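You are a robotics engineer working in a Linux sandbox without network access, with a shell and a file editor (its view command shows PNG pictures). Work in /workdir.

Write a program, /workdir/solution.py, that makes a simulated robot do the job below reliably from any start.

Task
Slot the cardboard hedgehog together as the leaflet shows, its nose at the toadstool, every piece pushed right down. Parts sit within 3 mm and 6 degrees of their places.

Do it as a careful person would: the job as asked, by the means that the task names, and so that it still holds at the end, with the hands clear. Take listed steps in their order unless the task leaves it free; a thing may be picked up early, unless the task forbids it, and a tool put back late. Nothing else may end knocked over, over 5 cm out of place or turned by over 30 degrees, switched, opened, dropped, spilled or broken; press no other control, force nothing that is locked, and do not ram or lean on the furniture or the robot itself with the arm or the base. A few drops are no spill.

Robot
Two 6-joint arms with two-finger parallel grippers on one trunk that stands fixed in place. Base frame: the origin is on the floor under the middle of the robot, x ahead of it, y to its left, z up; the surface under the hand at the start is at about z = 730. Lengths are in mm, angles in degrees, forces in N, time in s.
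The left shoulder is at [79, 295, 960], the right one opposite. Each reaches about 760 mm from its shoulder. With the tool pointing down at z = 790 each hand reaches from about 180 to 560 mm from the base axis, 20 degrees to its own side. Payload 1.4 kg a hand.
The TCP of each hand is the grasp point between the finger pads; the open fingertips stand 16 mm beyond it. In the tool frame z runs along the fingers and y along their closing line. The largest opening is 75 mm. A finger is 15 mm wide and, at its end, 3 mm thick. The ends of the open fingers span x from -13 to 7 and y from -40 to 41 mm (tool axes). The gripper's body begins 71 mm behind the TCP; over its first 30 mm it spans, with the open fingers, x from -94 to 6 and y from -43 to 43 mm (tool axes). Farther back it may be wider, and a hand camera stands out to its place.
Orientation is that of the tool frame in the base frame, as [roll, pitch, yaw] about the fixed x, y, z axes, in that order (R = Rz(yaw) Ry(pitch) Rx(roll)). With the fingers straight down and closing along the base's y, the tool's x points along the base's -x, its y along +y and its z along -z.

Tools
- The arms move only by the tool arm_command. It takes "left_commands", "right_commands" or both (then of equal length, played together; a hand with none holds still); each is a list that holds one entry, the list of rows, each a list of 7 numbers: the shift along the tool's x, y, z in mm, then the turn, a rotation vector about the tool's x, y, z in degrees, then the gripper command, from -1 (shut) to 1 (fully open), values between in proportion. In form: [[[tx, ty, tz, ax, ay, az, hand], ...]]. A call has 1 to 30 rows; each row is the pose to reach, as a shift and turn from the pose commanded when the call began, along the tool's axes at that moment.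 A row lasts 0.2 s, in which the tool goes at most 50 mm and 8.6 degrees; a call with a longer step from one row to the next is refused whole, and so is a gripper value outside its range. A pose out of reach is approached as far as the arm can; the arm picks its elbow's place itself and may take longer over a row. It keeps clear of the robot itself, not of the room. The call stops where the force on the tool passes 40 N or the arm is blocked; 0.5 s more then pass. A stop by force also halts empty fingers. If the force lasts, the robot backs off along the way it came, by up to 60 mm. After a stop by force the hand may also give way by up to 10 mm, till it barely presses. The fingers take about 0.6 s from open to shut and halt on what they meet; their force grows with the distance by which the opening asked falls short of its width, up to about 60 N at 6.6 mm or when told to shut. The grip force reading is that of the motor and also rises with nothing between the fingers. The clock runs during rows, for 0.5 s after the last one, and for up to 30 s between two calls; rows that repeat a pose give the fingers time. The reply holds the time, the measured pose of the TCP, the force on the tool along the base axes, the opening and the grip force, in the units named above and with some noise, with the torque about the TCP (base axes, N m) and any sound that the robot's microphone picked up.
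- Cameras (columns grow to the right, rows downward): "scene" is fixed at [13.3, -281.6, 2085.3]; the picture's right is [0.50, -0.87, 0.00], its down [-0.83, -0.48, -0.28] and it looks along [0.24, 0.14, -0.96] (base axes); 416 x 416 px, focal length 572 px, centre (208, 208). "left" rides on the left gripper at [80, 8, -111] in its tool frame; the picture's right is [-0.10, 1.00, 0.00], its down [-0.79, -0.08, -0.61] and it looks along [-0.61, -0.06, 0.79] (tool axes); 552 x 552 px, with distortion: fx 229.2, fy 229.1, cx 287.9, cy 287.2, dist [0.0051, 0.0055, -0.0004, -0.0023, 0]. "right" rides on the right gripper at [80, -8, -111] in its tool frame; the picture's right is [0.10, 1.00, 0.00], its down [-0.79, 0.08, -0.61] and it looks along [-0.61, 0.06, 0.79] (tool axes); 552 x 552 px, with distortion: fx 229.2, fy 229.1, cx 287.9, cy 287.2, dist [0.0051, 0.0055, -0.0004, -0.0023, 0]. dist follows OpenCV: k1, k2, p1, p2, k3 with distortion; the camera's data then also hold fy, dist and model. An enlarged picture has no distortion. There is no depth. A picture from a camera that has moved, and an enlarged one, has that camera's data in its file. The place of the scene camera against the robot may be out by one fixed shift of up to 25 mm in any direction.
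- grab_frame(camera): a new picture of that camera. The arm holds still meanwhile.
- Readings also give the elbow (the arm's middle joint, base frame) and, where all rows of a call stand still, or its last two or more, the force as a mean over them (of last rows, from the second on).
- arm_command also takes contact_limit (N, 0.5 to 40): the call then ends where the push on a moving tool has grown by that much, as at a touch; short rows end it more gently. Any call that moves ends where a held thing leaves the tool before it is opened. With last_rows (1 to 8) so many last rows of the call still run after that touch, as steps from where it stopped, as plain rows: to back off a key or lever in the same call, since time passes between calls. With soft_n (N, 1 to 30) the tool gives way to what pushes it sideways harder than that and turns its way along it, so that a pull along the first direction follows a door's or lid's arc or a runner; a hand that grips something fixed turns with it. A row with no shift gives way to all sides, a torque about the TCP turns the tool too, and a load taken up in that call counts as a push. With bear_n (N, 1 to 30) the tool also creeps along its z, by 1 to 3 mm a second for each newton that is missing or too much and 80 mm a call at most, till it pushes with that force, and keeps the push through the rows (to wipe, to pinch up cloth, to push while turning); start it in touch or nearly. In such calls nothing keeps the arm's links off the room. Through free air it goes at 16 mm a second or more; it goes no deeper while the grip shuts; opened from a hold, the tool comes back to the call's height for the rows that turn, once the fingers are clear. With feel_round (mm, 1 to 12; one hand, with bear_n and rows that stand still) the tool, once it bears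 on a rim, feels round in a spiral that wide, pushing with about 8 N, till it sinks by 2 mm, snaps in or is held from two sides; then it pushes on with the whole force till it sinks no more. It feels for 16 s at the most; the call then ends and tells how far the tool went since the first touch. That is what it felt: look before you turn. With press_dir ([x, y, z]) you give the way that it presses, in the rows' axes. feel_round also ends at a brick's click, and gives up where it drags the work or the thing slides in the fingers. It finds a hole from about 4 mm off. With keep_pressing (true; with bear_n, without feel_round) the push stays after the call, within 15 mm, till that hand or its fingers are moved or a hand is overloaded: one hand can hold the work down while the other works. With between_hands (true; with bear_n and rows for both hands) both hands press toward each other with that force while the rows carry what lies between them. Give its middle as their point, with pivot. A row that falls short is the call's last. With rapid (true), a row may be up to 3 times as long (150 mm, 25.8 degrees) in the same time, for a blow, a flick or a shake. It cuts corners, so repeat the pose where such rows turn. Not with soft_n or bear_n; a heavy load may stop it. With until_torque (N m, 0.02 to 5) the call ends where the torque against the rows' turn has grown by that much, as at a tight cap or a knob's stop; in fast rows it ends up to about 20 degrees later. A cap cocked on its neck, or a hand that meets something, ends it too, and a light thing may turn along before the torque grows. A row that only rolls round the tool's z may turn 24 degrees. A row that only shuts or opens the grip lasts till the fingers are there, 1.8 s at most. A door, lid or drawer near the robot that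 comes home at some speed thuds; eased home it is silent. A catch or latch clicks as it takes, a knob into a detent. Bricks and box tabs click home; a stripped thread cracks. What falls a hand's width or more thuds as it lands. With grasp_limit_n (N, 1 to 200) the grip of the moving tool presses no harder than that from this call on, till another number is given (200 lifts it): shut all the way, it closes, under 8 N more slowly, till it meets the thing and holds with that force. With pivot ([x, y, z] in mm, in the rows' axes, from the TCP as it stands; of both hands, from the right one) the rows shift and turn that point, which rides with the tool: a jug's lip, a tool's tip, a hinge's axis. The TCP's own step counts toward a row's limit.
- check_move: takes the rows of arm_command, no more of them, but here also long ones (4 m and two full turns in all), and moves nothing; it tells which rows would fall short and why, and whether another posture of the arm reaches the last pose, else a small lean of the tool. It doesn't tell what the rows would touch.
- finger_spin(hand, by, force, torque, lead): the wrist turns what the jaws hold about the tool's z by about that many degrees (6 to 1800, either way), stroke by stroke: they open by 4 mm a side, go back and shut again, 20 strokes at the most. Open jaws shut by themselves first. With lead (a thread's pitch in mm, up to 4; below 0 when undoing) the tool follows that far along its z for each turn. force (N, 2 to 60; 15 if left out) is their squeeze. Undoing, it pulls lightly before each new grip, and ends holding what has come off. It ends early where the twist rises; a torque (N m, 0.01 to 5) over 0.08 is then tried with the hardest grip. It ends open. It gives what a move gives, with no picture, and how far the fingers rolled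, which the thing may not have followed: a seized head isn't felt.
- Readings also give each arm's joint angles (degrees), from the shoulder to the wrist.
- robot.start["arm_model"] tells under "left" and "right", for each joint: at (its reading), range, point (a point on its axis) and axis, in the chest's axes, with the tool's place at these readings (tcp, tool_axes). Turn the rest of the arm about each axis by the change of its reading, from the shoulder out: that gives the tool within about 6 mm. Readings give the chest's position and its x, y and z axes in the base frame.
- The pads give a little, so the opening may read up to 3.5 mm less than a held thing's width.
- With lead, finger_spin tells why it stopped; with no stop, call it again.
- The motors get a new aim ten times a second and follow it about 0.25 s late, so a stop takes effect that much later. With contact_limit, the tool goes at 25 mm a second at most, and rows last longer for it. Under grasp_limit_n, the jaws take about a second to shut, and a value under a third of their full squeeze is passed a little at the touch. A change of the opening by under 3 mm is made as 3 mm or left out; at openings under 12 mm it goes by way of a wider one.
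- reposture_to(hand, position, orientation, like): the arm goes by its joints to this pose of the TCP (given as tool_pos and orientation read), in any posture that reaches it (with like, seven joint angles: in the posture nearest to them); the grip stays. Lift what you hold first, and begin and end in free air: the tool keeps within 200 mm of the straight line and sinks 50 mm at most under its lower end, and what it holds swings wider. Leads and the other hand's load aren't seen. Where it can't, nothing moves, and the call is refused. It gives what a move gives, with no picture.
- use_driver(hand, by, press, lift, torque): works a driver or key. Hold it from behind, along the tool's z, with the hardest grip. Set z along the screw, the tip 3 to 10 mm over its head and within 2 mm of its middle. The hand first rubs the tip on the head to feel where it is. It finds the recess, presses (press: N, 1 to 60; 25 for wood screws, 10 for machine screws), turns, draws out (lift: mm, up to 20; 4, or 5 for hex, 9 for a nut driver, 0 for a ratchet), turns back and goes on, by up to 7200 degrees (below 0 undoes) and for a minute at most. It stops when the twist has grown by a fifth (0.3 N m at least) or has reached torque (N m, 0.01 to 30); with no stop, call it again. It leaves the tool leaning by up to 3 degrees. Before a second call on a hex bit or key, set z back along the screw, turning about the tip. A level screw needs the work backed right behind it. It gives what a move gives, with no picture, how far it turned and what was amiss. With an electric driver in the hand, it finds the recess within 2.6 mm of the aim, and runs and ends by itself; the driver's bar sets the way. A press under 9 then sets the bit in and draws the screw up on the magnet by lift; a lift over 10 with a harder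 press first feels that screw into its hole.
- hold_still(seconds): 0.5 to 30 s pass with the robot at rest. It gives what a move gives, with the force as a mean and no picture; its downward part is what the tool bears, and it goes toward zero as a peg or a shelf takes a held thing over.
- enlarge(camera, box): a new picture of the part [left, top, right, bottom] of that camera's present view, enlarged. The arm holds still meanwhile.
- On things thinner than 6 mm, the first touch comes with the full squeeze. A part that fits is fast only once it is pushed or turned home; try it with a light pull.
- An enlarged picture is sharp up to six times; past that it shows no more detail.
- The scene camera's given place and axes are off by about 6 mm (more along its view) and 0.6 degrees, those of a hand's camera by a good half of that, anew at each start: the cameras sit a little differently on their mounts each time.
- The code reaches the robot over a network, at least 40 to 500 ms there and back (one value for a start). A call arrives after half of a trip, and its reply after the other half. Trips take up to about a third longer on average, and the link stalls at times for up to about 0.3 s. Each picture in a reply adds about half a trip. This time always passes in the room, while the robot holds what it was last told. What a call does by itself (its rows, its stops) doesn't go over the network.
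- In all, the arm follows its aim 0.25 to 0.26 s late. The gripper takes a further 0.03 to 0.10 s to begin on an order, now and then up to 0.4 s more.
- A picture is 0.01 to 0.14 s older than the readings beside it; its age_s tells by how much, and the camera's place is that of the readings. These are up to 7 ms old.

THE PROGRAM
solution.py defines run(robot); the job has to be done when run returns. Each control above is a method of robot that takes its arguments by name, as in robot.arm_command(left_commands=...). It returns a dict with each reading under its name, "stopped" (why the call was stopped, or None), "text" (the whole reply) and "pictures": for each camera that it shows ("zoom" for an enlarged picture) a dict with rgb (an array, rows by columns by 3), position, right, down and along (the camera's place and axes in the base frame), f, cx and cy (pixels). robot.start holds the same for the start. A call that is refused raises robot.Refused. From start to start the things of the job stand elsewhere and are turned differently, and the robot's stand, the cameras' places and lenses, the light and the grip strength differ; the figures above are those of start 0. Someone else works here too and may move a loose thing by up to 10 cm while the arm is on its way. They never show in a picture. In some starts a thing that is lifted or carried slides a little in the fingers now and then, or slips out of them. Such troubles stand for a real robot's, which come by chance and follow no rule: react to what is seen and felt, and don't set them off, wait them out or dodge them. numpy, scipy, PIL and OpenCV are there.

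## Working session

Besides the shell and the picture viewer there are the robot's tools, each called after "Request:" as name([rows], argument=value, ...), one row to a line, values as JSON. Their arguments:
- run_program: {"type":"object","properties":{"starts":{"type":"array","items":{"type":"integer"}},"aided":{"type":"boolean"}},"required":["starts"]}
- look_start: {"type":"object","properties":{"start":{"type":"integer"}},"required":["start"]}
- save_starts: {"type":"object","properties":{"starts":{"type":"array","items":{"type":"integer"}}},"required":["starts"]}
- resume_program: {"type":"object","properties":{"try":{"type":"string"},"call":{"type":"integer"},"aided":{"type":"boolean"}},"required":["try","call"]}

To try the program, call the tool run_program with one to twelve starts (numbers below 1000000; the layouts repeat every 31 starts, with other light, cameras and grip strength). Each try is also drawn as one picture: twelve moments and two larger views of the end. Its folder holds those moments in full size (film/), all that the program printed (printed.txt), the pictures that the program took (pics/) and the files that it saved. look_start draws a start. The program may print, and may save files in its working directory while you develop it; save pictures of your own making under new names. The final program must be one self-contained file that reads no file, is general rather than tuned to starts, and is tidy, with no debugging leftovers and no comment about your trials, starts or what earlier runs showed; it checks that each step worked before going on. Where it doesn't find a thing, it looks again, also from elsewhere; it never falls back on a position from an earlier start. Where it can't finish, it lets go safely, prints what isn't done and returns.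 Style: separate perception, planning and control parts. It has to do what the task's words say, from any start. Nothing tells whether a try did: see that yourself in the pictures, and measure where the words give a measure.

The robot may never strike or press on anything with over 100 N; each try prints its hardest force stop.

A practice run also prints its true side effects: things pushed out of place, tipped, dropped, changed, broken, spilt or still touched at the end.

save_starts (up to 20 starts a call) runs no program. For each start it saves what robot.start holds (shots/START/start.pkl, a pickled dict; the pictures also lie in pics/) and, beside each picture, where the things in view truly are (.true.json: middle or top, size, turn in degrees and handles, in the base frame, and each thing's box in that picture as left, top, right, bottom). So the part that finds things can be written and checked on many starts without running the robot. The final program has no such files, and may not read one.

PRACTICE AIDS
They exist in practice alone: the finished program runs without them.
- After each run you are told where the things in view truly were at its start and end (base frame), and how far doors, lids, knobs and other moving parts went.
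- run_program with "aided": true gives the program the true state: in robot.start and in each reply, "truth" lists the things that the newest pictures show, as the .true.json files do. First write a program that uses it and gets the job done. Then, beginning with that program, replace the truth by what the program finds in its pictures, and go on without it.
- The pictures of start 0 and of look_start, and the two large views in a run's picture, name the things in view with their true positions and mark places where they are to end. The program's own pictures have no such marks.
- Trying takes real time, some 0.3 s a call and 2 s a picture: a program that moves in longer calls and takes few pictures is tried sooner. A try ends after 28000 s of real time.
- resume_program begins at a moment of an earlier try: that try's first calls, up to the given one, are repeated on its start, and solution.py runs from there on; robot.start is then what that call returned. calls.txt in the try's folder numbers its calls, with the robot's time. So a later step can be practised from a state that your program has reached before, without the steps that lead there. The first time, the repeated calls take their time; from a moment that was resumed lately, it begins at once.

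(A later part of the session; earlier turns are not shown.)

View /workdir/pics/m.png

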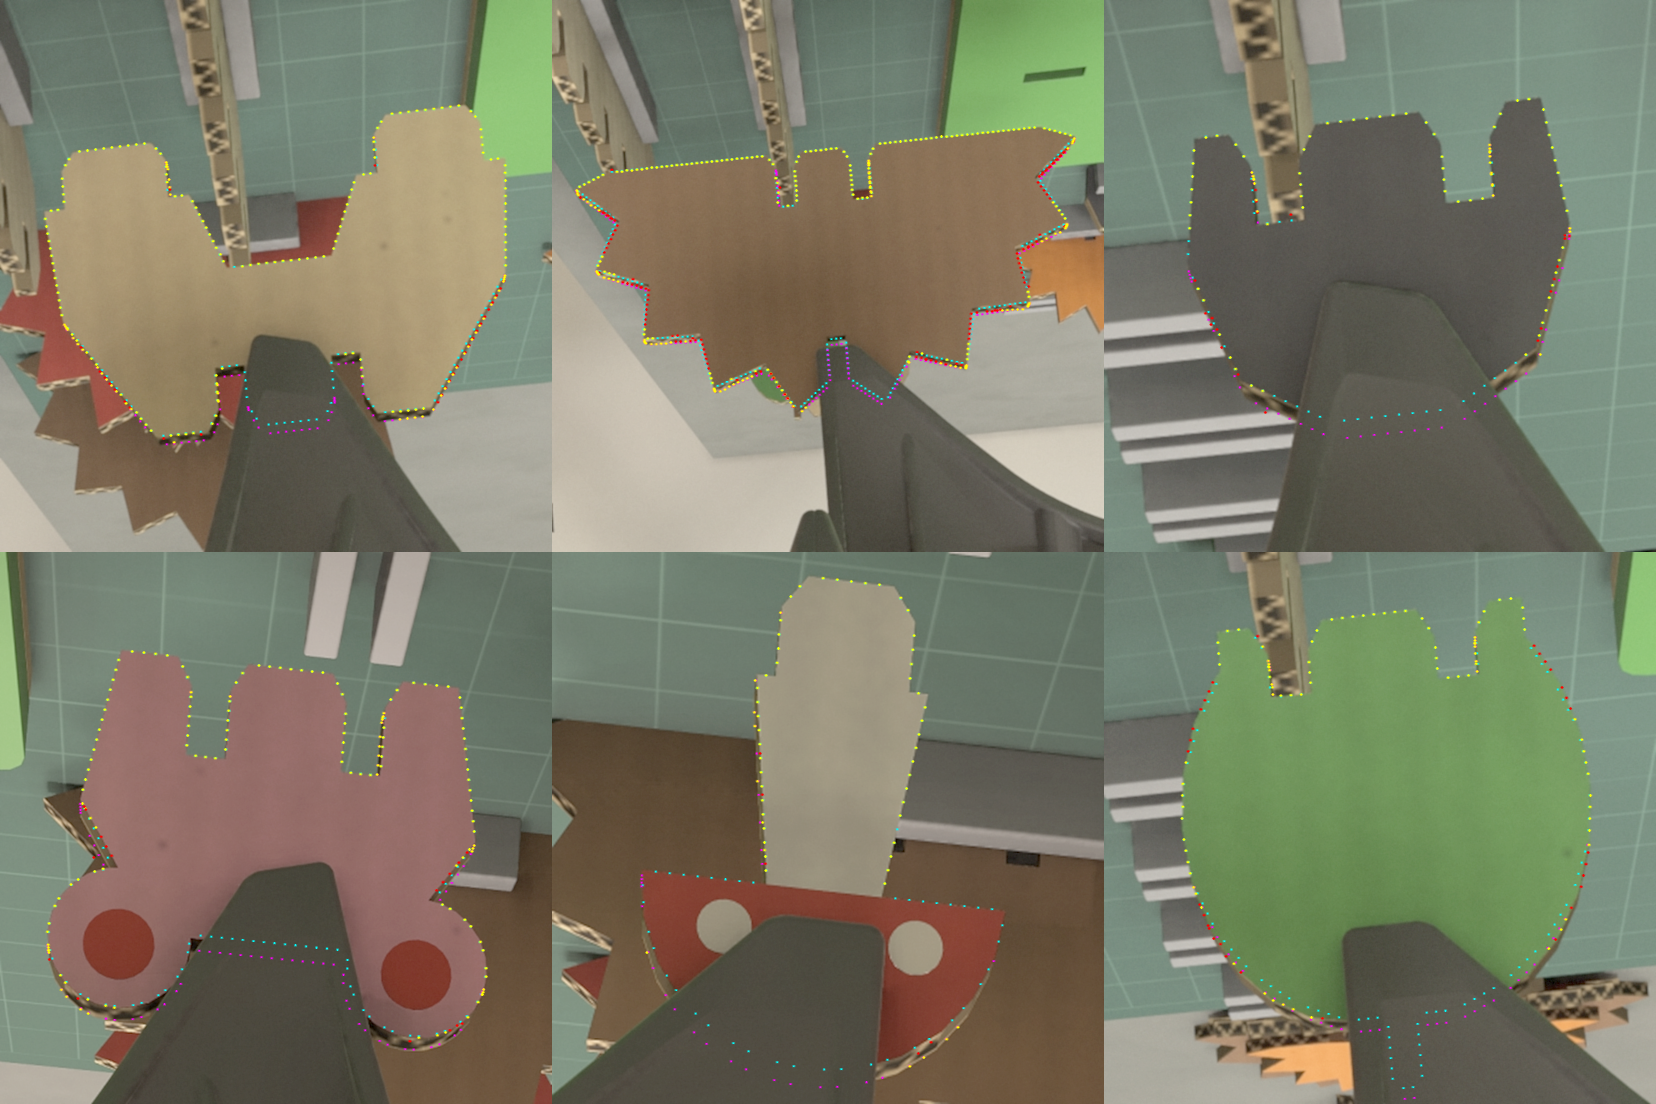

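```bash
cd /workdir; ls; ls dev runs; cat dev/mk.sh; wc -l dev/*.py
```

```text
__pycache__
dev
pics
runs
shots
solution.py
start0
dev:
G.pkl
_core.py
ba.py
ba1.py
base0.py
c1_geom.py
c2_kit.py
c3_see.py
c4_arm.py
camlib.py
kin.py
mk.sh
mont.py
t_shapes.py
util.py
v1.py
v2.py

runs:
002_start0
004_start5
005_start5
006_start5
007_start7
008_start5
009_start5
010_start5
011_start5
#!/bin/bash
cd /workdir; cat dev/c[0-9]_*.py "$@" > solution.py; python3 -m py_compile solution.py
  650 dev/_core.py
   86 dev/ba.py
   44 dev/ba1.py
   25 dev/base0.py
  131 dev/c1_geom.py
  127 dev/c2_kit.py
  277 dev/c3_see.py
  115 dev/c4_arm.py
   24 dev/camlib.py
   29 dev/kin.py
   13 dev/mont.py
   51 dev/t_shapes.py
   43 dev/util.py
   25 dev/v1.py
   21 dev/v2.py
 1661 total
```

```bash
cd /workdir; cat dev/c1_geom.py dev/c2_kit.py
```

```text
"""Slots the cardboard hedgehog together on its plinth, in the order of the leaflet.

Lengths are in mm, angles in degrees, forces in N. Poses are 4x4 matrices in the kit frame: its
origin lies on the mat under the middle of the plinth, y points to the nose and z up.
"""
import cv2
import numpy as np
from scipy.ndimage import gaussian_filter1d
from scipy.spatial.transform import Rotation

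# ======================================================================================
# Geometry
# ======================================================================================


def turn(vector):
    """The rotation matrix of a rotation vector."""
    return cv2.Rodrigues(np.radians(np.asarray(vector, float)))[0]


def turn_of(matrix):
    """The rotation vector of a rotation matrix."""
    return Rotation.from_matrix(matrix).as_rotvec(degrees=True)


def pose(position=(0, 0, 0), rotation=(0, 0, 0)):
    """A pose from a position and a rotation vector or matrix."""
    rotation = np.asarray(rotation, float)
    result = np.eye(4)
    result[:3, :3] = turn(rotation) if rotation.ndim == 1 else rotation
    result[:3, 3] = position
    return result


def squared_up(matrix):
    """The rotation nearest to a matrix of rounded numbers."""
    u, _, v = np.linalg.svd(np.asarray(matrix, float))
    return u @ v


def inverse(a):
    return pose(-a[:3, :3].T @ a[:3, 3], a[:3, :3].T)


def carry(a, points):
    return np.asarray(points, float) @ a[:3, :3].T + a[:3, 3]


def nudged(a, step):
    """The pose shifted and turned about its own origin, along the outer frame's axes."""
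    return pose(a[:3, 3] + step[:3], turn(step[3:]) @ a[:3, :3])


def raised(a, height):
    return pose((0, 0, height)) @ a


def gap(a, b):
    """The step with which nudged() takes a to b."""
    return np.r_[b[:3, 3] - a[:3, 3], turn_of(b[:3, :3] @ a[:3, :3].T)]


def between(a, b, share):
    return nudged(a, gap(a, b) * share)


def samples(a, b, spacing, margin):
    """Points along the line from a to b, and its direction at each."""
    a, b = np.asarray(a, float), np.asarray(b, float)
    length = np.linalg.norm(b - a)
    margin = min(margin, 0.35 * length)
    count = max(1, round((length - 2 * margin) / spacing))
    along = margin + (np.arange(count) + 0.5) / count * (length - 2 * margin)
    direction = (b - a) / length
    return a + along[:, None] * direction, np.tile(direction, (count, 1))


def joined(parts):
    return tuple(np.concatenate(column) for column in zip(*parts))


def loop_samples(corners, spacing, margin):
    return joined([samples(a, b, spacing, margin) for a, b in zip(corners, np.roll(corners, -1, 0))])


def rectangle(x, y, half_x, half_y, z):
    return np.array([[x - half_x, y - half_y, z], [x + half_x, y - half_y, z],
                     [x + half_x, y + half_y, z], [x - half_x, y + half_y, z]], float)


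class Chain:
    """The kinematics of one arm in the base frame, from the robot's arm model."""

    def __init__(self, start, side):
        model = start["arm_model"][side]
        self.used = [i for i, axis in enumerate(model["axis"]) if np.linalg.norm(axis) > 0.5]
        chest = pose(start["chest position"], squared_up(np.transpose(start["chest axes"])))
        self.home = np.array(model["at"])[self.used]
        self.limits = np.array(model["range"])[self.used]
        self.points = carry(chest, np.array(model["point"])[self.used])
        axes = np.array(model["axis"])[self.used] @ chest[:3, :3].T
        self.axes = axes / np.linalg.norm(axes, axis=1)[:, None]
        self.tool = chest @ pose(model["tcp"], squared_up(np.transpose(model["tool_axes"])))

    def forward(self, joints):
        """The tool's pose, and how it moves for a degree of each joint."""
        link, axes, points = np.eye(4), [], []
        for axis, point, angle in zip(self.axes, self.points, joints - self.home):
            axes.append(link[:3, :3] @ axis)
            points.append(carry(link, point))
            rotation = turn(axis * angle)
            link = link @ pose(point - rotation @ point, rotation)
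        tool = link @ self.tool
        axes = np.array(axes)
        return tool, np.vstack([np.radians(np.cross(axes, tool[:3, 3] - np.array(points))).T, axes.T])

    def solve(self, goal, joints, slack=0.0):
        """The joint angles nearest to a pose, and by how much they miss it."""
        weight = np.array([1, 1, 1, 3, 3, 3.0])
        for _ in range(30):
            tool, jacobian = self.forward(joints)
            miss = gap(tool, goal) * weight
            if np.abs(miss).max() < 0.005:
                break
            jacobian = jacobian * weight[:, None]
            step = np.linalg.solve(jacobian.T @ jacobian + 0.02 * np.eye(6), jacobian.T @ miss)
            step *= min(1, 20 / max(np.abs(step).max(), 1e-9))
            joints = np.clip(joints + step, self.limits[:, 0] - slack, self.limits[:, 1] + slack)
        return joints, np.abs(miss).max()


# ======================================================================================
# The kit: shapes of the pieces and where the leaflet puts them
# ======================================================================================

CARD = 5.0
PLINTH_TOP = 18.0
RIB_SLOTS = [80.5 - 23 * k for k in range(9)]
LEG_SLOTS = [46.0, -69.0]
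NOSE_SLOT = 123.0
FLANK_SIDE = 11.0
TOADSTOOL_SLOT = (-46.0, 112.0)
FINGER_FACE = 6.5
FINGER_OUTLINE = [(1.0, 12.3), (2.3, 12.3), (7.3, -14.5), (17.9, -40)]


class Slab:
    """A flat shape: an outline in its x-z plane, counter-clockwise, with a thickness along its y."""

    def __init__(self, outline, thickness=CARD):
        self.outline = np.array(outline, float)
        self.half = thickness / 2
        (left, bottom), (right, top) = self.outline.min(0), self.outline.max(0)
        self.low, self.high = np.array([left, -self.half, bottom]), np.array([right, self.half, top])
        self._corner = np.array([left, bottom]) - 15
        mask = np.zeros(np.ceil([2 * (top - bottom) + 60, 2 * (right - left) + 60]).astype(int), np.uint8)
        cv2.fillPoly(mask, [np.round((self.outline - self._corner) * 32).astype(np.int32)], 1, shift=4)
        self._distance = (cv2.distanceTransform(1 - mask, cv2.DIST_L2, 5) - cv2.distanceTransform(mask, cv2.DIST_L2, 5)) / 2

    def beside(self, points):
        """How far points lie outside the outline (negative inside), exact up to 15 mm."""
        return read_at(self._distance, (points[..., ::2] - self._corner) * 2)

    def distance(self, points):
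        return np.maximum(self.beside(points), np.abs(points[..., 1]) - self.half)

    def face_points(self, spacing, margin):
        """A lattice of points in the middle plane, at least 'margin' inside the outline."""
        x, z = np.meshgrid(np.arange(self.low[0], self.high[0], spacing), np.arange(self.low[2], self.high[2], spacing))
        points = np.stack([x.ravel(), 0 * x.ravel(), z.ravel()], 1)
        return points[self.beside(points) < -margin]


def block(length, thickness, height):
    return Slab([(-length / 2, 0), (length / 2, 0), (length / 2, height), (-length / 2, height)], thickness)


def slot(x, mouth, end):
    """The corners of a slot with a flared mouth, for an outline that runs counter-clockwise."""
    way = np.sign(end - mouth)
    side = [(5.0, mouth), (2.8, mouth + 4.2 * way), (2.8, end)]
    return [(x - way * dx, z) for dx, z in side] + [(x + way * dx, z) for dx, z in side[::-1]]


def mirrored(half):
    return list(half) + [(-x, z) for x, z in half[::-1] if x > 0]


def arc(x, z, radius, angles):
    return [(x + radius * np.cos(a), z + radius * np.sin(a)) for a in np.radians(angles)]


def rib(radius, notch=()):
    spines = [arc(0, 4, radius - 11 * (k % 2), [10 * k])[0] for k in range(9)]
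    return Slab(mirrored(slot(FLANK_SIDE, 0, 16) + [(radius - 10, 0)] + spines + list(notch or [(0, radius - 7)])))


SHAPES = {
    "leg arch": Slab(mirrored([(10, 26), (16, 11), (20, 11), (20, 3.5), (22.2, 0), (37.8, 0), (40, 3.5), (40, 11),
                               (44, 11), (42, 33), (26, 57)] + slot(FLANK_SIDE, 57, 45))),
    "flank": Slab([(-104, 0)] + slot(LEG_SLOTS[1], 0, 12) + slot(LEG_SLOTS[0], 0, 12) + [(100, 0), (134, 16), (134, 26)]
                  + slot(NOSE_SLOT, 26, 18) + [(110, 26), (90, 46)] + [c for y in RIB_SLOTS for c in slot(y, 46, 32)]
                  + [(-111, 46), (-120, 36), (-120, 14)]),
    "brown rib": rib(74, notch=[(2.8, 69), (2.8, 57)]),
    "red rib": rib(66),
    "orange rib": rib(58),
    "yellow rib": rib(50),
    "nose": Slab(mirrored(slot(FLANK_SIDE, 0, 11) + [(20, 0), (22, 15), (17, 29), (7, 35)])),
    "ears": Slab(mirrored(slot(FLANK_SIDE, 0, 14) + [(24, 0), (28, 22)] + arc(21, 41, 10, np.linspace(-80, 188, 13)))),
    "toadstool": Slab(mirrored([(4.4, 0), (7, 3.5), (7, 11), (9, 11), (6, 33)] + arc(0, 33, 19, np.linspace(0, 90, 7))[:-1] + [(0, 52)])),
    "apple": Slab(mirrored(slot(11.5, 0, 10) + [(21, 0), (21, 6)] + [(28 * x, 27 + 30 * z) for x, z in arc(0, 0, 1, range(-30, 76, 15))]
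                           + [(2, 56), (2, 66)])),
}

PLINTH = (block(130, 270, PLINTH_TOP), np.eye(4))
PLINTH_EDGES = joined([loop_samples(rectangle(0, 0, 65, 135, PLINTH_TOP), 3.5, 10),
                       loop_samples(rectangle(*TOADSTOOL_SLOT, 2.8, 7.25, PLINTH_TOP)[::-1], 2.2, 1.3)]
                      + [loop_samples(rectangle(x, y, 10.25, 2.8, PLINTH_TOP)[::-1], 2.2, 1.3)
                         for x in (-30, 30) for y in LEG_SLOTS])
GRID = joined([samples((x, y, 0.2), (x + 20, y, 0.2), 5.5, 2)
               for x in np.arange(-210.2, 80, 20) for y in np.arange(-340.3, 341, 20)]
              + [samples((x, y, 0.2), (x, y + 20, 0.2), 5.5, 2)
                 for x in np.arange(-210.2, 91, 20) for y in np.arange(-340.3, 330, 20)])


def unblocked(eye, points, blockers, margin):
    """Which points the eye sees past the blockers, (slab, pose) pairs grown by a margin."""
    free = np.ones(len(points), bool)
    for slab, place in blockers:
        back = inverse(place)
        origin = carry(back, eye)
        rays = carry(back, points) - origin
        rays[np.abs(rays) < 1e-9] = 1e-9
        grown = np.array([margin, max(margin, 0.2 - slab.half), margin])
        a, b = (slab.low - grown - origin) / rays, (slab.high + grown - origin) / rays
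        enter, leave = np.maximum(np.minimum(a, b).max(1), 0), np.minimum(np.maximum(a, b).min(1), 1)
        hit = np.flatnonzero((leave > enter) & free)
        if len(hit):
            shares = enter[hit, None] + (leave - enter)[hit, None] * np.linspace(0, 1, 16)
            free[hit] = slab.beside(origin + shares[..., None] * rays[hit, None]).min(1) > margin
    return free


def hand_parts(hand, opening):
    """The gripper as slabs: layers of the two wedge-shaped fingers, and the body."""
    parts = [(slab, hand @ pose((0, sign * (opening / 2 + y), 0))) for slab, y in FINGER_LAYERS for sign in (1, -1)]
    return parts + [(HAND_BODY, hand)]


def finger_layer(inner, outer, tip):
    return Slab([(7, -72), (7, tip), (tip - 22, tip), (-62, -40), (-62, -72)], outer - inner), (inner + outer) / 2


FINGER_LAYERS = [finger_layer(0, 4, 16), finger_layer(4, 7.5, 4), finger_layer(7.5, 13, -13),
                 finger_layer(13, 21, -26), finger_layer(21, 33, -40)]
HAND_BODY = Slab([(8, -135), (8, -66), (-94, -66), (-94, -135)], 104)
```

```bash
cd /workdir; cat dev/c3_see.py
```

```text
# ======================================================================================
# Perception
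# ======================================================================================


class View:
    """A picture with its lens; 'pose' is where the camera stood in the kit frame."""

    def __init__(self, picture):
        self.rgb = np.asarray(picture["rgb"], np.float32)
        axes = np.transpose([picture["right"], picture["down"], picture["along"]])
        self.reported = pose(picture["position"], squared_up(axes))
        self.pose = self.reported
        self.focal = np.array([picture["f"], picture.get("fy", picture["f"])])
        self.centre = np.array([picture["cx"], picture["cy"]]) - 0.5
        self.distortion = np.array(picture.get("dist", np.zeros(5)), float)
        self.size = np.array(self.rgb.shape[1::-1])
        self.smooth = cv2.GaussianBlur(self.rgb, (0, 0), 1.2)

    def project(self, points, camera=None):
        """The pixels of points, and whether they lie in front of the lens."""
        local = carry(inverse(self.pose if camera is None else camera), points)
        depth = np.maximum(local[..., 2], 1.0)
        x, y = local[..., 0] / depth, local[..., 1] / depth
        k1, k2, p1, p2, k3 = self.distortion
        r2 = np.minimum(x * x + y * y, 6.0)
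        radial = 1 + r2 * (k1 + r2 * (k2 + r2 * k3))
        bent = np.stack([x * radial + 2 * p1 * x * y + p2 * (r2 + 2 * x * x),
                         y * radial + p1 * (r2 + 2 * y * y) + 2 * p2 * x * y], -1)
        return bent * self.focal + self.centre, (local[..., 2] > 20) & (r2 < 4.5)

    def inside(self, pixels, margin):
        return ((pixels > margin) & (pixels < self.size - 1 - margin)).all(-1)


def read_at(image, pixels):
    """The image's values at an array (n, m, 2) or (n, 2) of pixels."""
    grid = np.asarray(pixels, np.float32)
    if grid.ndim == 2:
        return read_at(image, grid[:, None])[:, 0]
    if len(grid) == 0:
        return np.zeros(grid.shape[:2] + image.shape[2:], np.float32)
    return cv2.remap(image, grid, None, cv2.INTER_LINEAR, borderMode=cv2.BORDER_REPLICATE)


class Probes:
    """Colour profiles across projected edge samples; their offsets grow towards the edge's left."""
    PAD = 10

    def __init__(self, view, points, directions, reach, along=2):
        pixels, ahead = view.project(points)
        tangent = view.project(points + 0.1 * directions)[0] - pixels
        tangent /= np.linalg.norm(tangent, axis=1)[:, None] + 1e-9
        self.index = np.flatnonzero(ahead & view.inside(pixels, reach + 3))
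        self.points, self.pixels, tangent = points[self.index], pixels[self.index], tangent[self.index]
        self.normal = tangent[:, ::-1] * [1, -1]
        half = int(np.ceil(2 * reach)) + self.PAD
        self.offsets = np.arange(-half, half + 1) / 2
        across = self.pixels[:, None] + self.offsets[:, None] * self.normal[:, None]
        self.colours = np.mean([read_at(view.rgb, across + k * tangent[:, None]) for k in range(-along, along + 1)], 0)

    @staticmethod
    def slope(profiles):
        return 2 * gaussian_filter1d(profiles, 2.0, axis=1, order=1, mode="nearest")

    def best(self, score, peak):
        """The pixel of each profile's highest score, centred on the top of 'peak' there, and that score."""
        rows = np.arange(len(score))
        at = score[:, self.PAD:-self.PAD].argmax(1) + self.PAD
        strength = np.where((at > self.PAD) & (at < len(self.offsets) - self.PAD - 1), score[rows, at], 0)
        for _ in range(2):
            at = at + np.stack([peak[rows, at + k] for k in (-1, 0, 1)]).argmax(0) - 1
        before, top, after = (peak[rows, at + k] for k in (-1, 0, 1))
        fine = np.clip(0.5 * (before - after) / np.minimum(before - 2 * top + after, -1e-9), -1, 1)
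        return self.pixels + (self.offsets[at] + 0.5 * fine)[:, None] * self.normal, strength

    def steps(self):
        """Steps from dark to bright."""
        green = self.colours[..., 1]
        slope = self.slope(green) / (green.mean(1, keepdims=True) + 15)
        return self.best(slope, slope)

    def lines(self):
        """Thin bright lines."""
        bright = self.colours.sum(2)
        slope = self.slope(bright) / (bright.mean(1, keepdims=True) + 20)
        ridge = -2 * np.gradient(slope, axis=1)
        return self.best(ridge - 0.5 * np.abs(slope), ridge)

    def borders(self, colour, shading):
        """Places where a material of this colour ends; 'shading' weighs a change of brightness."""
        change = self.slope(self.colours) / (0.5 * (colour + self.colours.mean(1, keepdims=True)) + 15)
        change = colour_size(change, shading)
        member = np.exp(-0.5 * (colour_size(np.log((self.colours + 15) / (colour + 15)), shading) / 0.16) ** 2)
        return self.best((np.roll(member, -5, 1) - np.roll(member, 5, 1)) * np.sqrt(change), change)


def colour_size(change, shading):
    """The size of a relative change of colour, with the change of brightness weighted apart."""
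    level = change.mean(-1)
    return np.sqrt(((change - level[..., None]) ** 2).sum(-1) + (shading * level) ** 2)


def robust_fit(residuals, count, scale, spread, start=None, rounds=5):
    """Gauss-Newton with a Cauchy loss of the given scale, held to zero by priors of the given spread.
    Gives the parameters, the residuals and the parameters' covariance."""
    x = np.zeros(count) if start is None else np.array(start, float)
    prior = np.diag(1 / np.square(spread)) if np.ndim(spread) == 1 else np.linalg.inv(spread)
    r = residuals(x)
    jacobian = np.stack([(residuals(x + 0.01 * unit) - r) / 0.01 for unit in np.eye(count)], 1)
    for _ in range(rounds):
        weighted = jacobian.T / (1 + (r / scale) ** 2) / scale ** 2
        information = weighted @ jacobian + prior
        x = x - np.linalg.solve(information, weighted @ r + prior @ x)
        r = residuals(x)
    return x, r, np.linalg.inv(information)


def is_plinth(rgb):
    red, green, blue = np.moveaxis(rgb, -1, 0)
    return (green > 1.2 * red) & (green > 1.45 * blue) & (green > 45)


def is_mat(rgb):
    red, green, blue = np.moveaxis(rgb, -1, 0)
    return (green > 1.1 * red) & (blue > 0.85 * red) & (green < 1.6 * blue) & (green > 20)


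def locate_camera(view, guess, doubt, blockers=()):
    """Fits the camera's pose to the plinth's edges and the mat's grid, from a guess that may be
    out by 'doubt' mm on the mat. Gives the fit's covariance, or None if the picture doesn't fit."""
    view.pose = guess
    eye = guess[:3, 3]
    rim = [a[unblocked(eye, PLINTH_EDGES[0], blockers, 1.5)] for a in PLINTH_EDGES]
    near = np.linalg.norm(GRID[0] - eye, axis=1) < 1.5 * view.focal[0]
    near[near] = unblocked(eye, GRID[0][near], [*blockers, PLINTH], 2.5)
    grid = [a[near] for a in GRID]
    to_pixels = view.focal[0] / max(eye[2], 150)
    reaches = [r * to_pixels for r in (30, 18, 10, 6, 3.5) if r < 2 * doubt] + [3, 2]
    spread = np.array([1, 1, 1, 0.3, 0.3, 0.3]) * max(doubt, 2) / 3
    step = np.zeros(6)
    for reach in reaches:
        probes = Probes(view, *rim, reach)
        found, strength = probes.steps()
        good = (strength > 0.035) & is_plinth(read_at(view.smooth, found + 3 * probes.normal))
        seen = [(probes.points[good], found[good], probes.normal[good])]
        if reach < 6.5 * to_pixels:
            probes = Probes(view, *grid, min(reach, 4))
            found, strength = probes.lines()
            good = (strength > 0.008) & is_mat(read_at(view.smooth, found + 2 * probes.normal)) \
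                & is_mat(read_at(view.smooth, found - 2 * probes.normal))
            seen.append((probes.points[good], found[good], probes.normal[good]))
        points, found, normal = joined(seen)
        if len(points) < 20:
            return None
        step, r, covariance = robust_fit(
            lambda s: ((view.project(points, nudged(guess, s))[0] - found) * normal).sum(1),
            6, max(0.3, reach / 6), spread, step)
        view.pose = nudged(guess, step)
    on_rim = len(seen[0][0])
    view.quality = (on_rim, len(r) - on_rim, float(np.mean(np.abs(r[:on_rim]) < 0.6)) if on_rim else 0.0,
                    float(np.mean(np.abs(r[on_rim:]) < 0.3)))
    return covariance


def finger_edges(opening):
    """Samples on the outer outlines of both fingers, as a hand's own camera sees them."""
    parts = []
    for sign in (1, -1):
        corners = [(FINGER_FACE, sign * (opening / 2 + y), z) for y, z in FINGER_OUTLINE][::sign]
        parts += [samples(a, b, spacing, 0.1 * np.linalg.norm(np.subtract(a, b)))
                  for a, b, spacing in zip(corners, corners[1:], (0.15, 1.2, 1.2)[::sign])]
    return joined(parts)


def locate_fingers(shots, guess):
    """The hand's pose in its camera's frame, from pictures of the fingers at known openings."""
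    step, spread = np.zeros(6), np.array([4, 4, 4, 0.4, 0.4, 0.4])
    for reach in (9, 5, 2.5, 1.2, 0.8):
        seen = []
        for view, opening in shots:
            view.pose = inverse(nudged(guess, step))
            points, directions = finger_edges(opening)
            pixels = reach * view.focal[0] / 145
            probes = Probes(view, points, directions, pixels, along=1)
            found, strength = probes.steps()
            good = strength > 0.03
            seen.append((view, probes.points[good], found[good], probes.normal[good]))
        step, r, _ = robust_fit(
            lambda s: np.concatenate([((view.project(points, inverse(nudged(guess, s)))[0] - found) * normal).sum(1)
                                      for view, points, found, normal in seen]),
            6, max(0.5, pixels / 5), spread, step)
    return nudged(guess, step), np.sum(np.abs(r) < 1.0) / sum(len(finger_edges(w)[0]) for _, w in shots)


def piece_edges(slab, eye, spacing):
    """The outline samples of a piece as an eye in its frame sees them, the material on their left:
    those that bound its near face, and those that bound its cut edge against the background."""
    near = 1.0 if eye[1] > 0 else -1.0
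    corners = np.insert(slab.outline, 1, 0, axis=1)
    ahead = np.roll(corners, -1, 0) - corners
    facing = (np.cross(ahead, (0, -1, 0)) * (eye - corners)).sum(1) > 0
    front, back = np.array([0, near * slab.half, 0]), np.array([0, -near * slab.half, 0])
    face, cut = [], []
    for k, (a, b) in enumerate(zip(corners, corners + ahead)):
        if abs(eye[1]) > slab.half + 2:
            face.append(samples(a + front, b + front, spacing, 0.7))
        elif facing[k]:
            cut.append(samples(b + front, a + front, spacing, 0.7))
        if facing[k]:
            cut.append(samples(a + back, b + back, spacing, 0.7))
        if facing[k] != facing[k - 1] and np.cross(ahead[k - 1], ahead[k])[1] < 0:
            ends = (a + front, a + back) if facing[k] else (a + back, a + front)
            cut.append(samples(*ends, 0.8, 0.8))
    result = []
    for parts in (face, cut):
        points, directions = joined(parts) if parts else (np.zeros((0, 3)), np.zeros((0, 3)))
        towards = (eye - points) / np.linalg.norm(eye - points, axis=1)[:, None]
        clear = unblocked(eye, points + 1.5 * towards, [(slab, np.eye(4))], -0.3)
        clear &= np.linalg.norm(np.cross(directions, towards), axis=1) > 0.3
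        result.append((points[clear], -near * directions[clear]))
    return result


def material_colour(view, points, directions, inset):
    """The typical colour a little way in from edge samples."""
    probes = Probes(view, points, directions, inset, along=0)
    if len(probes.points) < 4:
        return None
    return np.median(read_at(view.smooth, probes.pixels + inset * probes.normal), axis=0)


def locate_piece(slab, sights, guess, spread):
    """Fits a piece's pose to its outline in pictures, given as (view, blockers) pairs. 'spread' tells how
    far it may be from the guess, along and about its own axes through its middle.
    Gives the pose, its standard errors and the share of the expected outline found in each picture."""
    middle = pose((slab.low + slab.high) / 2)
    placed = lambda s: guess @ middle @ pose(s[:3], s[3:]) @ inverse(middle)
    size = np.linalg.norm(slab.high - slab.low) / 2
    doubt = 2.5 * (max(spread[:3]) + size * np.radians(max(spread[3:])))
    step, covariance = np.zeros(6), np.diag(np.square(spread))
    for reach in [r for r in (16, 10, 6, 3.5, 2.2) if r < doubt] + [1.4, 0.9, 0.9]:
        place, seen, expected = placed(step), [], []
        for number, (view, blockers) in enumerate(sights):
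            eye = carry(inverse(place), view.pose[:3, 3])
            distance = np.linalg.norm(eye - middle[:3, 3])
            to_pixels = view.focal[0] / distance
            slant = abs(eye[1]) / distance
            expected.append(0)
            for (points, directions), is_face in zip(piece_edges(slab, eye, max(1.5, 3 / to_pixels)), (True, False)):
                width = 2 * slab.half * np.sqrt(1 - slant ** 2) if not is_face else 30 * slant
                if width * to_pixels < 4 or (not is_face and reach > 4 and slant > 0.3):
                    continue
                world, along = carry(place, points), directions @ place[:3, :3].T
                free = unblocked(view.pose[:3, 3], world, blockers, 1.0)
                colour = material_colour(view, world[free], along[free], min(width / 2, max(3.0, reach)) * to_pixels)
                if colour is None:
                    continue
                pixels = max(2.0, (reach if slant > 0.3 else min(reach, 2.2)) * to_pixels)
                probes = Probes(view, world[free], along[free], pixels, along=1)
                found, strength = probes.borders(colour, 0.45 if is_face else 0.15)
                good = strength > 0.06
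                expected[-1] += len(good)
                weight = 1 / max(0.4, pixels / 5, 0.15 * to_pixels)
                seen.append((view, points[free][probes.index][good], found[good], weight * probes.normal[good], number))
        if sum(len(s[1]) for s in seen) < 10:
            return guess, np.array(spread, float), [0.0] * len(sights)
        step, r, covariance = robust_fit(
            lambda s: np.concatenate([((view.project(carry(placed(s), points))[0] - found) * normal).sum(1)
                                      for view, points, found, normal, _ in seen]),
            6, 1.0, np.array(spread, float), step)
    source = np.concatenate([np.full(len(s[1]), s[4]) for s in seen])
    shares = [np.sum(np.abs(r[source == k]) < 2) / max(count, 10) for k, count in enumerate(expected)]
    locate_piece.last = seen, r
    return placed(step), np.sqrt(np.diag(covariance)), shares
```

```bash
cd /workdir; cat dev/c4_arm.py; cat dev/t_shapes.py; cat dev/util.py
```

```text
class Calibration:
    """Where an arm's camera truly is in the kit frame at given motor angles. The unknowns are the
    joints' offsets, the camera's seat and the kit's place; every located picture refines them."""
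    SPREAD = np.array([2, 2, 2, 2, 2, 2, 4, 4, 4, 0.5, 0.5, 0.5, 20, 20, 8, 0.2, 0.2, 4.0])

    def __init__(self, chain, seat, kit):
        self.chain, self.seat, self.kit = chain, seat, kit
        self.values = np.zeros(18)
        self.sightings = []
        self.rest = np.eye(4)

    def _camera(self, joints, values):
        tool = self.chain.forward(joints + values[:6])[0]
        return inverse(nudged(self.kit, values[12:])) @ tool @ nudged(self.seat, values[6:12])

    def camera(self, joints):
        return self._camera(joints, self.values) @ self.rest

    def joints(self, camera, near):
        """The motor angles that put the camera at a pose, and by how much they miss it."""
        tool = nudged(self.kit, self.values[12:]) @ camera @ inverse(nudged(self.seat, self.values[6:12]) @ self.rest)
        joints, miss = self.chain.solve(tool, near + self.values[:6], slack=5)
        return joints - self.values[:6], miss

    def learn(self, joints, camera):
        self.sightings = [s for s in self.sightings if np.abs(s[0] - joints).max() > 6][-14:] + [(joints, camera)]
        weight = np.array([1, 1, 1, 5, 5, 5.0])
        self.values = robust_fit(
            lambda v: np.concatenate([gap(self._camera(q, v), c) * weight for q, c in self.sightings]),
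            18, 2.0, self.SPREAD, self.values, rounds=3)[0]
        self.rest = inverse(self._camera(joints, self.values)) @ camera


class Arm:
    def __init__(self, robot, side, kit):
        self.robot, self.side = robot, side
        self.chain = Chain(robot.start, side)
        self.joints = self.chain.home.copy()
        self.note(robot.start)
        self.aim = self.joints.copy()
        self.width = 75.0
        self.seat = inverse(self.tool) @ View(robot.start["pictures"][side]).reported
        self.calibration = Calibration(self.chain, self.seat, kit)
        self.fingers = inverse(self.seat)
        self.lag = np.full(6, 0.25)
        self.log = []

    def note(self, reply):
        self.reply = reply
        rotation = Rotation.from_euler("xyz", reply[self.side + "_orientation"], degrees=True).as_matrix()
        self.tool = pose(reply[self.side + "_tool_pos"], rotation)
        read = np.array(reply[self.side + "_joint angles"])[self.chain.used]
        self.joints = self.chain.solve(self.tool, read, slack=5)[0]
        self.opening = reply[self.side + "_opening"]

    @property
    def hand(self):
        return self.calibration.camera(self.joints) @ self.fingers

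    def joints_for(self, hand, near=None):
        return self.calibration.joints(hand @ inverse(self.fingers), self.joints if near is None else near)

    def play(self, aims, width=None, **options):
        self.width = self.width if width is None else width
        for first in range(0, len(aims), 30):
            origin = inverse(self.chain.forward(self.aim)[0])
            rows = []
            for aim in aims[first:first + 30]:
                step = origin @ self.chain.forward(aim)[0]
                rows.append([*map(float, step[:3, 3]), *map(float, turn_of(step[:3, :3])), float(self.width / 37.5 - 1)])
            before = self.joints
            self.note(self.robot.arm_command(**{self.side + "_commands": [rows]}, **options))
            self.aim = aim
            self.log.append((before, self.joints, self.aim, self.reply[self.side+'_wrist_force'], self.reply[self.side+'_moment']))
            if self.reply["stopped"] or np.abs(self.aim - self.joints).max() > 6:
                print('STOPPED', self.reply["stopped"], (self.aim - self.joints).round(1), self.reply['text'][-300:])
                self.aim = self.joints.copy()
                return False
        return True

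    def move(self, goal, pace=30.0, width=None, rest=1, **options):
        start = self.hand
        step = gap(start, goal)
        count = int(max(np.linalg.norm(step[:3]) / pace, np.linalg.norm(step[3:]) / 7)) + 1
        aims, joints, offset = [], self.joints, self.aim - self.joints
        for k in range(1, count + 1):
            last = joints
            joints, miss = self.joints_for(between(start, goal, k / count), joints)
            if miss > 1 or (joints < self.chain.limits[:,0]+.5).any() or (joints > self.chain.limits[:,1]-.5).any():
                raise RuntimeError(f'out of reach {k}/{count} {joints.round(1)} {miss}')
            offset = np.clip(offset + (joints - last) * 8, -self.lag, self.lag)
            aims.append(joints + offset)
        return self.play(aims + aims[-1:] * rest, width, **options)

    def look(self, doubt=4, blockers=()):
        picture = self.robot.grab_frame(camera=self.side)["pictures"][self.side]
        view = View(picture)
        self.joints = self.chain.solve(view.reported @ inverse(self.seat), self.joints, slack=5)[0]
        guess = self.calibration.camera(self.joints)
        cov = locate_camera(view, guess, doubt, blockers)
        if cov is not None:
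            self.calibration.learn(self.joints, view.pose)
            print(self.side, 'look', gap(guess, view.pose).round(1), np.round(view.quality,2), np.sqrt(np.diag(cov)).round(2))
        else: print('look failed')
        return view

    def zoom(self, box):
        view = View(self.robot.enlarge(camera=self.side, box=[float(b) for b in box])["pictures"]["zoom"])
        self.joints = self.chain.solve(view.reported @ inverse(self.seat), self.joints, slack=5)[0]
        view.pose = self.calibration.camera(self.joints)
        return view

DOWN = np.diag([-1.0, 1, -1])
def facing(position, yaw=0, tilt=0):
    return pose(position, turn((0, 0, yaw)) @ turn((0, -tilt, 0)) @ DOWN)
import pickle
def run(robot):
    np.set_printoptions(suppress=True,linewidth=170)
    kit=pose((475,-50,750))
    L=Arm(robot,'left',kit);R=Arm(robot,'right',kit)
    out={}
    def keep(name,v,extra=None): out[name]=dict(rgb=v.rgb.astype(np.uint8),pose=v.pose,focal=v.focal,centre=v.centre,dist=v.distortion,extra=extra)
    R.move(facing((-150,-250,210),0,0))
    for a,s in ((L,1),(R,-1)):
        a.move(facing((-110,150*s,190),0,0)); a.look(25)
        a.move(facing((-60,60*s,130),0,10)); a.look(12)
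        sh=[(a.zoom([180,190,400,410]),a.opening)]
        a.move(a.hand,width=24,rest=4); sh.append((a.zoom([180,190,400,410]),a.opening))
        F,q=locate_fingers(sh,a.fingers); print(gap(np.eye(4),inverse(a.fingers)@F).round(2),q); a.fingers=F
        a.move(facing((-110,200*s,190),0,0))
    def watch(o,point,size,name,extra):
        v=o.look(3); px=v.project(np.array(point))[0]; h=size*229/np.linalg.norm(point-v.pose[:3,3])/2
        keep(name,o.zoom([px[0]-h,px[1]-h,px[0]+h,px[1]+h]),extra)
    def show(a,o,name,x,y,h,w,yaw=0,tilt=0):
        s=1 if a is L else -1
        P=pose((x,y,0),(0,0,yaw)); G=facing((-16*np.sin(np.radians(tilt)),0,h-17+16*np.cos(np.radians(tilt))),0,tilt)
        a.move(raised(P@G,70),width=24); a.look(8); a.move(raised(P@G,20)); a.look(4); a.move(P@G,pace=5); a.look(3); a.move(P@G)
        a.move(a.hand,width=0,rest=5); v=a.look(3); G2=inverse(P)@a.hand; print(name,'grip',gap(G,G2).round(1),a.opening,a.reply[a.side+'_grasp_force'])
        keep(name+'_own0',v,P); keep(name+'_ownz0',a.zoom([190,130,390,330]),P); back=a.hand
        a.move(raised(back,30),pace=5);a.move(raised(back,90))
        S=pose((-110,-20 if a is R else 20,62))
        a.move(raised(S@G,20));a.move(S@G,rest=3); v=a.look(8); S=a.hand@inverse(G2)
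        keep(name+'_own',v,S);keep(name+'_ownz',a.zoom([190,130,390,330]),S)
        watch(o,S[:3,3]+[0,0,h/2],w+25,name,S)
        if w>200:
            for d in (-70,70): watch(o,S[:3,3]+[d,0,h/2],150,name+str(d),S)
        pickle.dump(out,open('out.pkl','wb'))
        a.move(raised(S@G,40))
        a.move(pose((-110,420*s,95))@G); a.move(pose((-110,420*s,30))@G); a.move(a.hand,width=24,rest=3); a.move(raised(a.hand,100))
    L.move(facing((-110,130,205),-90,50),width=0); L.look(8)
    show(R,L,'arch',25,-310,57,88,0,15);show(R,L,'brown',-140,-265,75,148);show(R,L,'red',-140,-175,69,132);show(R,L,'orange',25,-220,61,116,0,15)
    show(R,L,'yellow',-140,-220,53,100);show(R,L,'nose',25,-175,37,44,0,15);show(R,L,'apple',-140,-310,60,56)
    L.move(facing((-110,250,205),-90,50))
    _m=R.move
    def lifted(goal,**k):
        if abs(goal[1,3]+20)<5 and abs(goal[0,0])>.9 and L.hand[1,3]>200: 
            _m(goal,**k); L.move(facing((-110,130,205),-90,50))
        else: _m(goal,**k)
    R.move=lifted
    show(R,L,'flank',-125,0,46,254,90)
    R.move=_m
    L.move(facing((-110,200,190),0,0))
    R.move(facing((-110,-130,205),90,50),width=0); R.look(8)
    show(L,R,'ear',25,265,44,61,0,15);show(L,R,'toad',-140,310,52,38)
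    out['logs']=(L.log,R.log)
    pickle.dump(out,open('out.pkl','wb'))
import glob, pickle, sys, os, json
import numpy as np, cv2
np.set_printoptions(suppress=True,linewidth=170)
src=''.join(open(f).read() for f in sorted(glob.glob('/workdir/dev/c[0-9]_*.py')))
open('/workdir/dev/_core.py','w').write(src)
sys.path.insert(0,'/workdir/dev')
from _core import *
def mkview(d):
    v=View(dict(rgb=d['rgb'],right=[1,0,0],down=[0,1,0],along=[0,0,1],position=[0,0,0],f=d['focal'][0],fy=d['focal'][1],cx=d['centre'][0]+.5,cy=d['centre'][1]+.5,dist=d['dist']))
    v.pose=d['pose']; v.extra=d.get('extra'); return v
def save(path,im): cv2.imwrite(path,np.ascontiguousarray(np.clip(im,0,255).astype(np.uint8)[...,::-1]))
def rect(v,T,u0,u1,v0,v1,res,axes=(0,2),off=0,gain=1.5,du=10):
    a,b=np.meshgrid(u0+(np.arange(int((u1-u0)/res))+.5)*res,v1-(np.arange(int((v1-v0)/res))+.5)*res)
    X=np.full(a.shape+(3,),float(off)); X[...,axes[0]]=a; X[...,axes[1]]=b
    px,ok=v.project(carry(T,X)); px[~ok]=-10
    im=cv2.remap(v.rgb,px.astype(np.float32),None,cv2.INTER_CUBIC)
    im=np.ascontiguousarray((255*np.clip(im/255,0,1)**(1/gain)).astype(np.uint8))
    if du:
      for u in range(-400,400,du):
        x=int(round((u-u0)/res-.5))
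        if 0<=x<im.shape[1]: im[::4,x]=(0,255,255); cv2.putText(im,str(u),(x+2,10),0,0.33,(255,255,255))
        y=int(round((v1-u)/res-.5))
        if 0<=y<im.shape[0]: im[y,::4]=(0,255,255); cv2.putText(im,str(u),(0,y-2),0,0.33,(255,255,255))
    return im
def tile(ims,cols):
    h=max(i.shape[0] for i in ims);w=max(i.shape[1] for i in ims)
    W=np.zeros((h*((len(ims)+cols-1)//cols),w*cols,3),np.uint8)
    for k,i in enumerate(ims): W[k//cols*h:k//cols*h+i.shape[0],k%cols*w:k%cols*w+i.shape[1]]=np.clip(i,0,255)
    return W
def lastrun(k=1): return sorted(glob.glob('/workdir/runs/*/'))[-k]
def draw(v,slab,T,scale=1,gamma=.6,seen=None,r=None):
    im=cv2.resize((255*(v.rgb/255)**gamma).astype(np.uint8),None,fx=scale,fy=scale,interpolation=cv2.INTER_CUBIC)
    P=lambda q:tuple((((q+.5)*scale-.5)*16).round().astype(int))
    for (p,d),col in zip(piece_edges(slab,carry(inverse(T),v.pose[:3,3]),1.5),((0,255,255),(255,0,255))):
        for q in v.project(carry(T,p))[0]:
            if np.abs(q).max()<3000: cv2.circle(im,P(q),8,col,-1,cv2.LINE_AA,4)
    if seen:
        k=0
        for s in seen:
            rr=r[k:k+len(s[1])];k+=len(s[1])
            if s[0] is v:
                for q,e in zip(s[2],rr): cv2.circle(im,P(q),12,(255,255,0) if abs(e)<2 else (255,0,0),-1,cv2.LINE_AA,4)
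    return im
```

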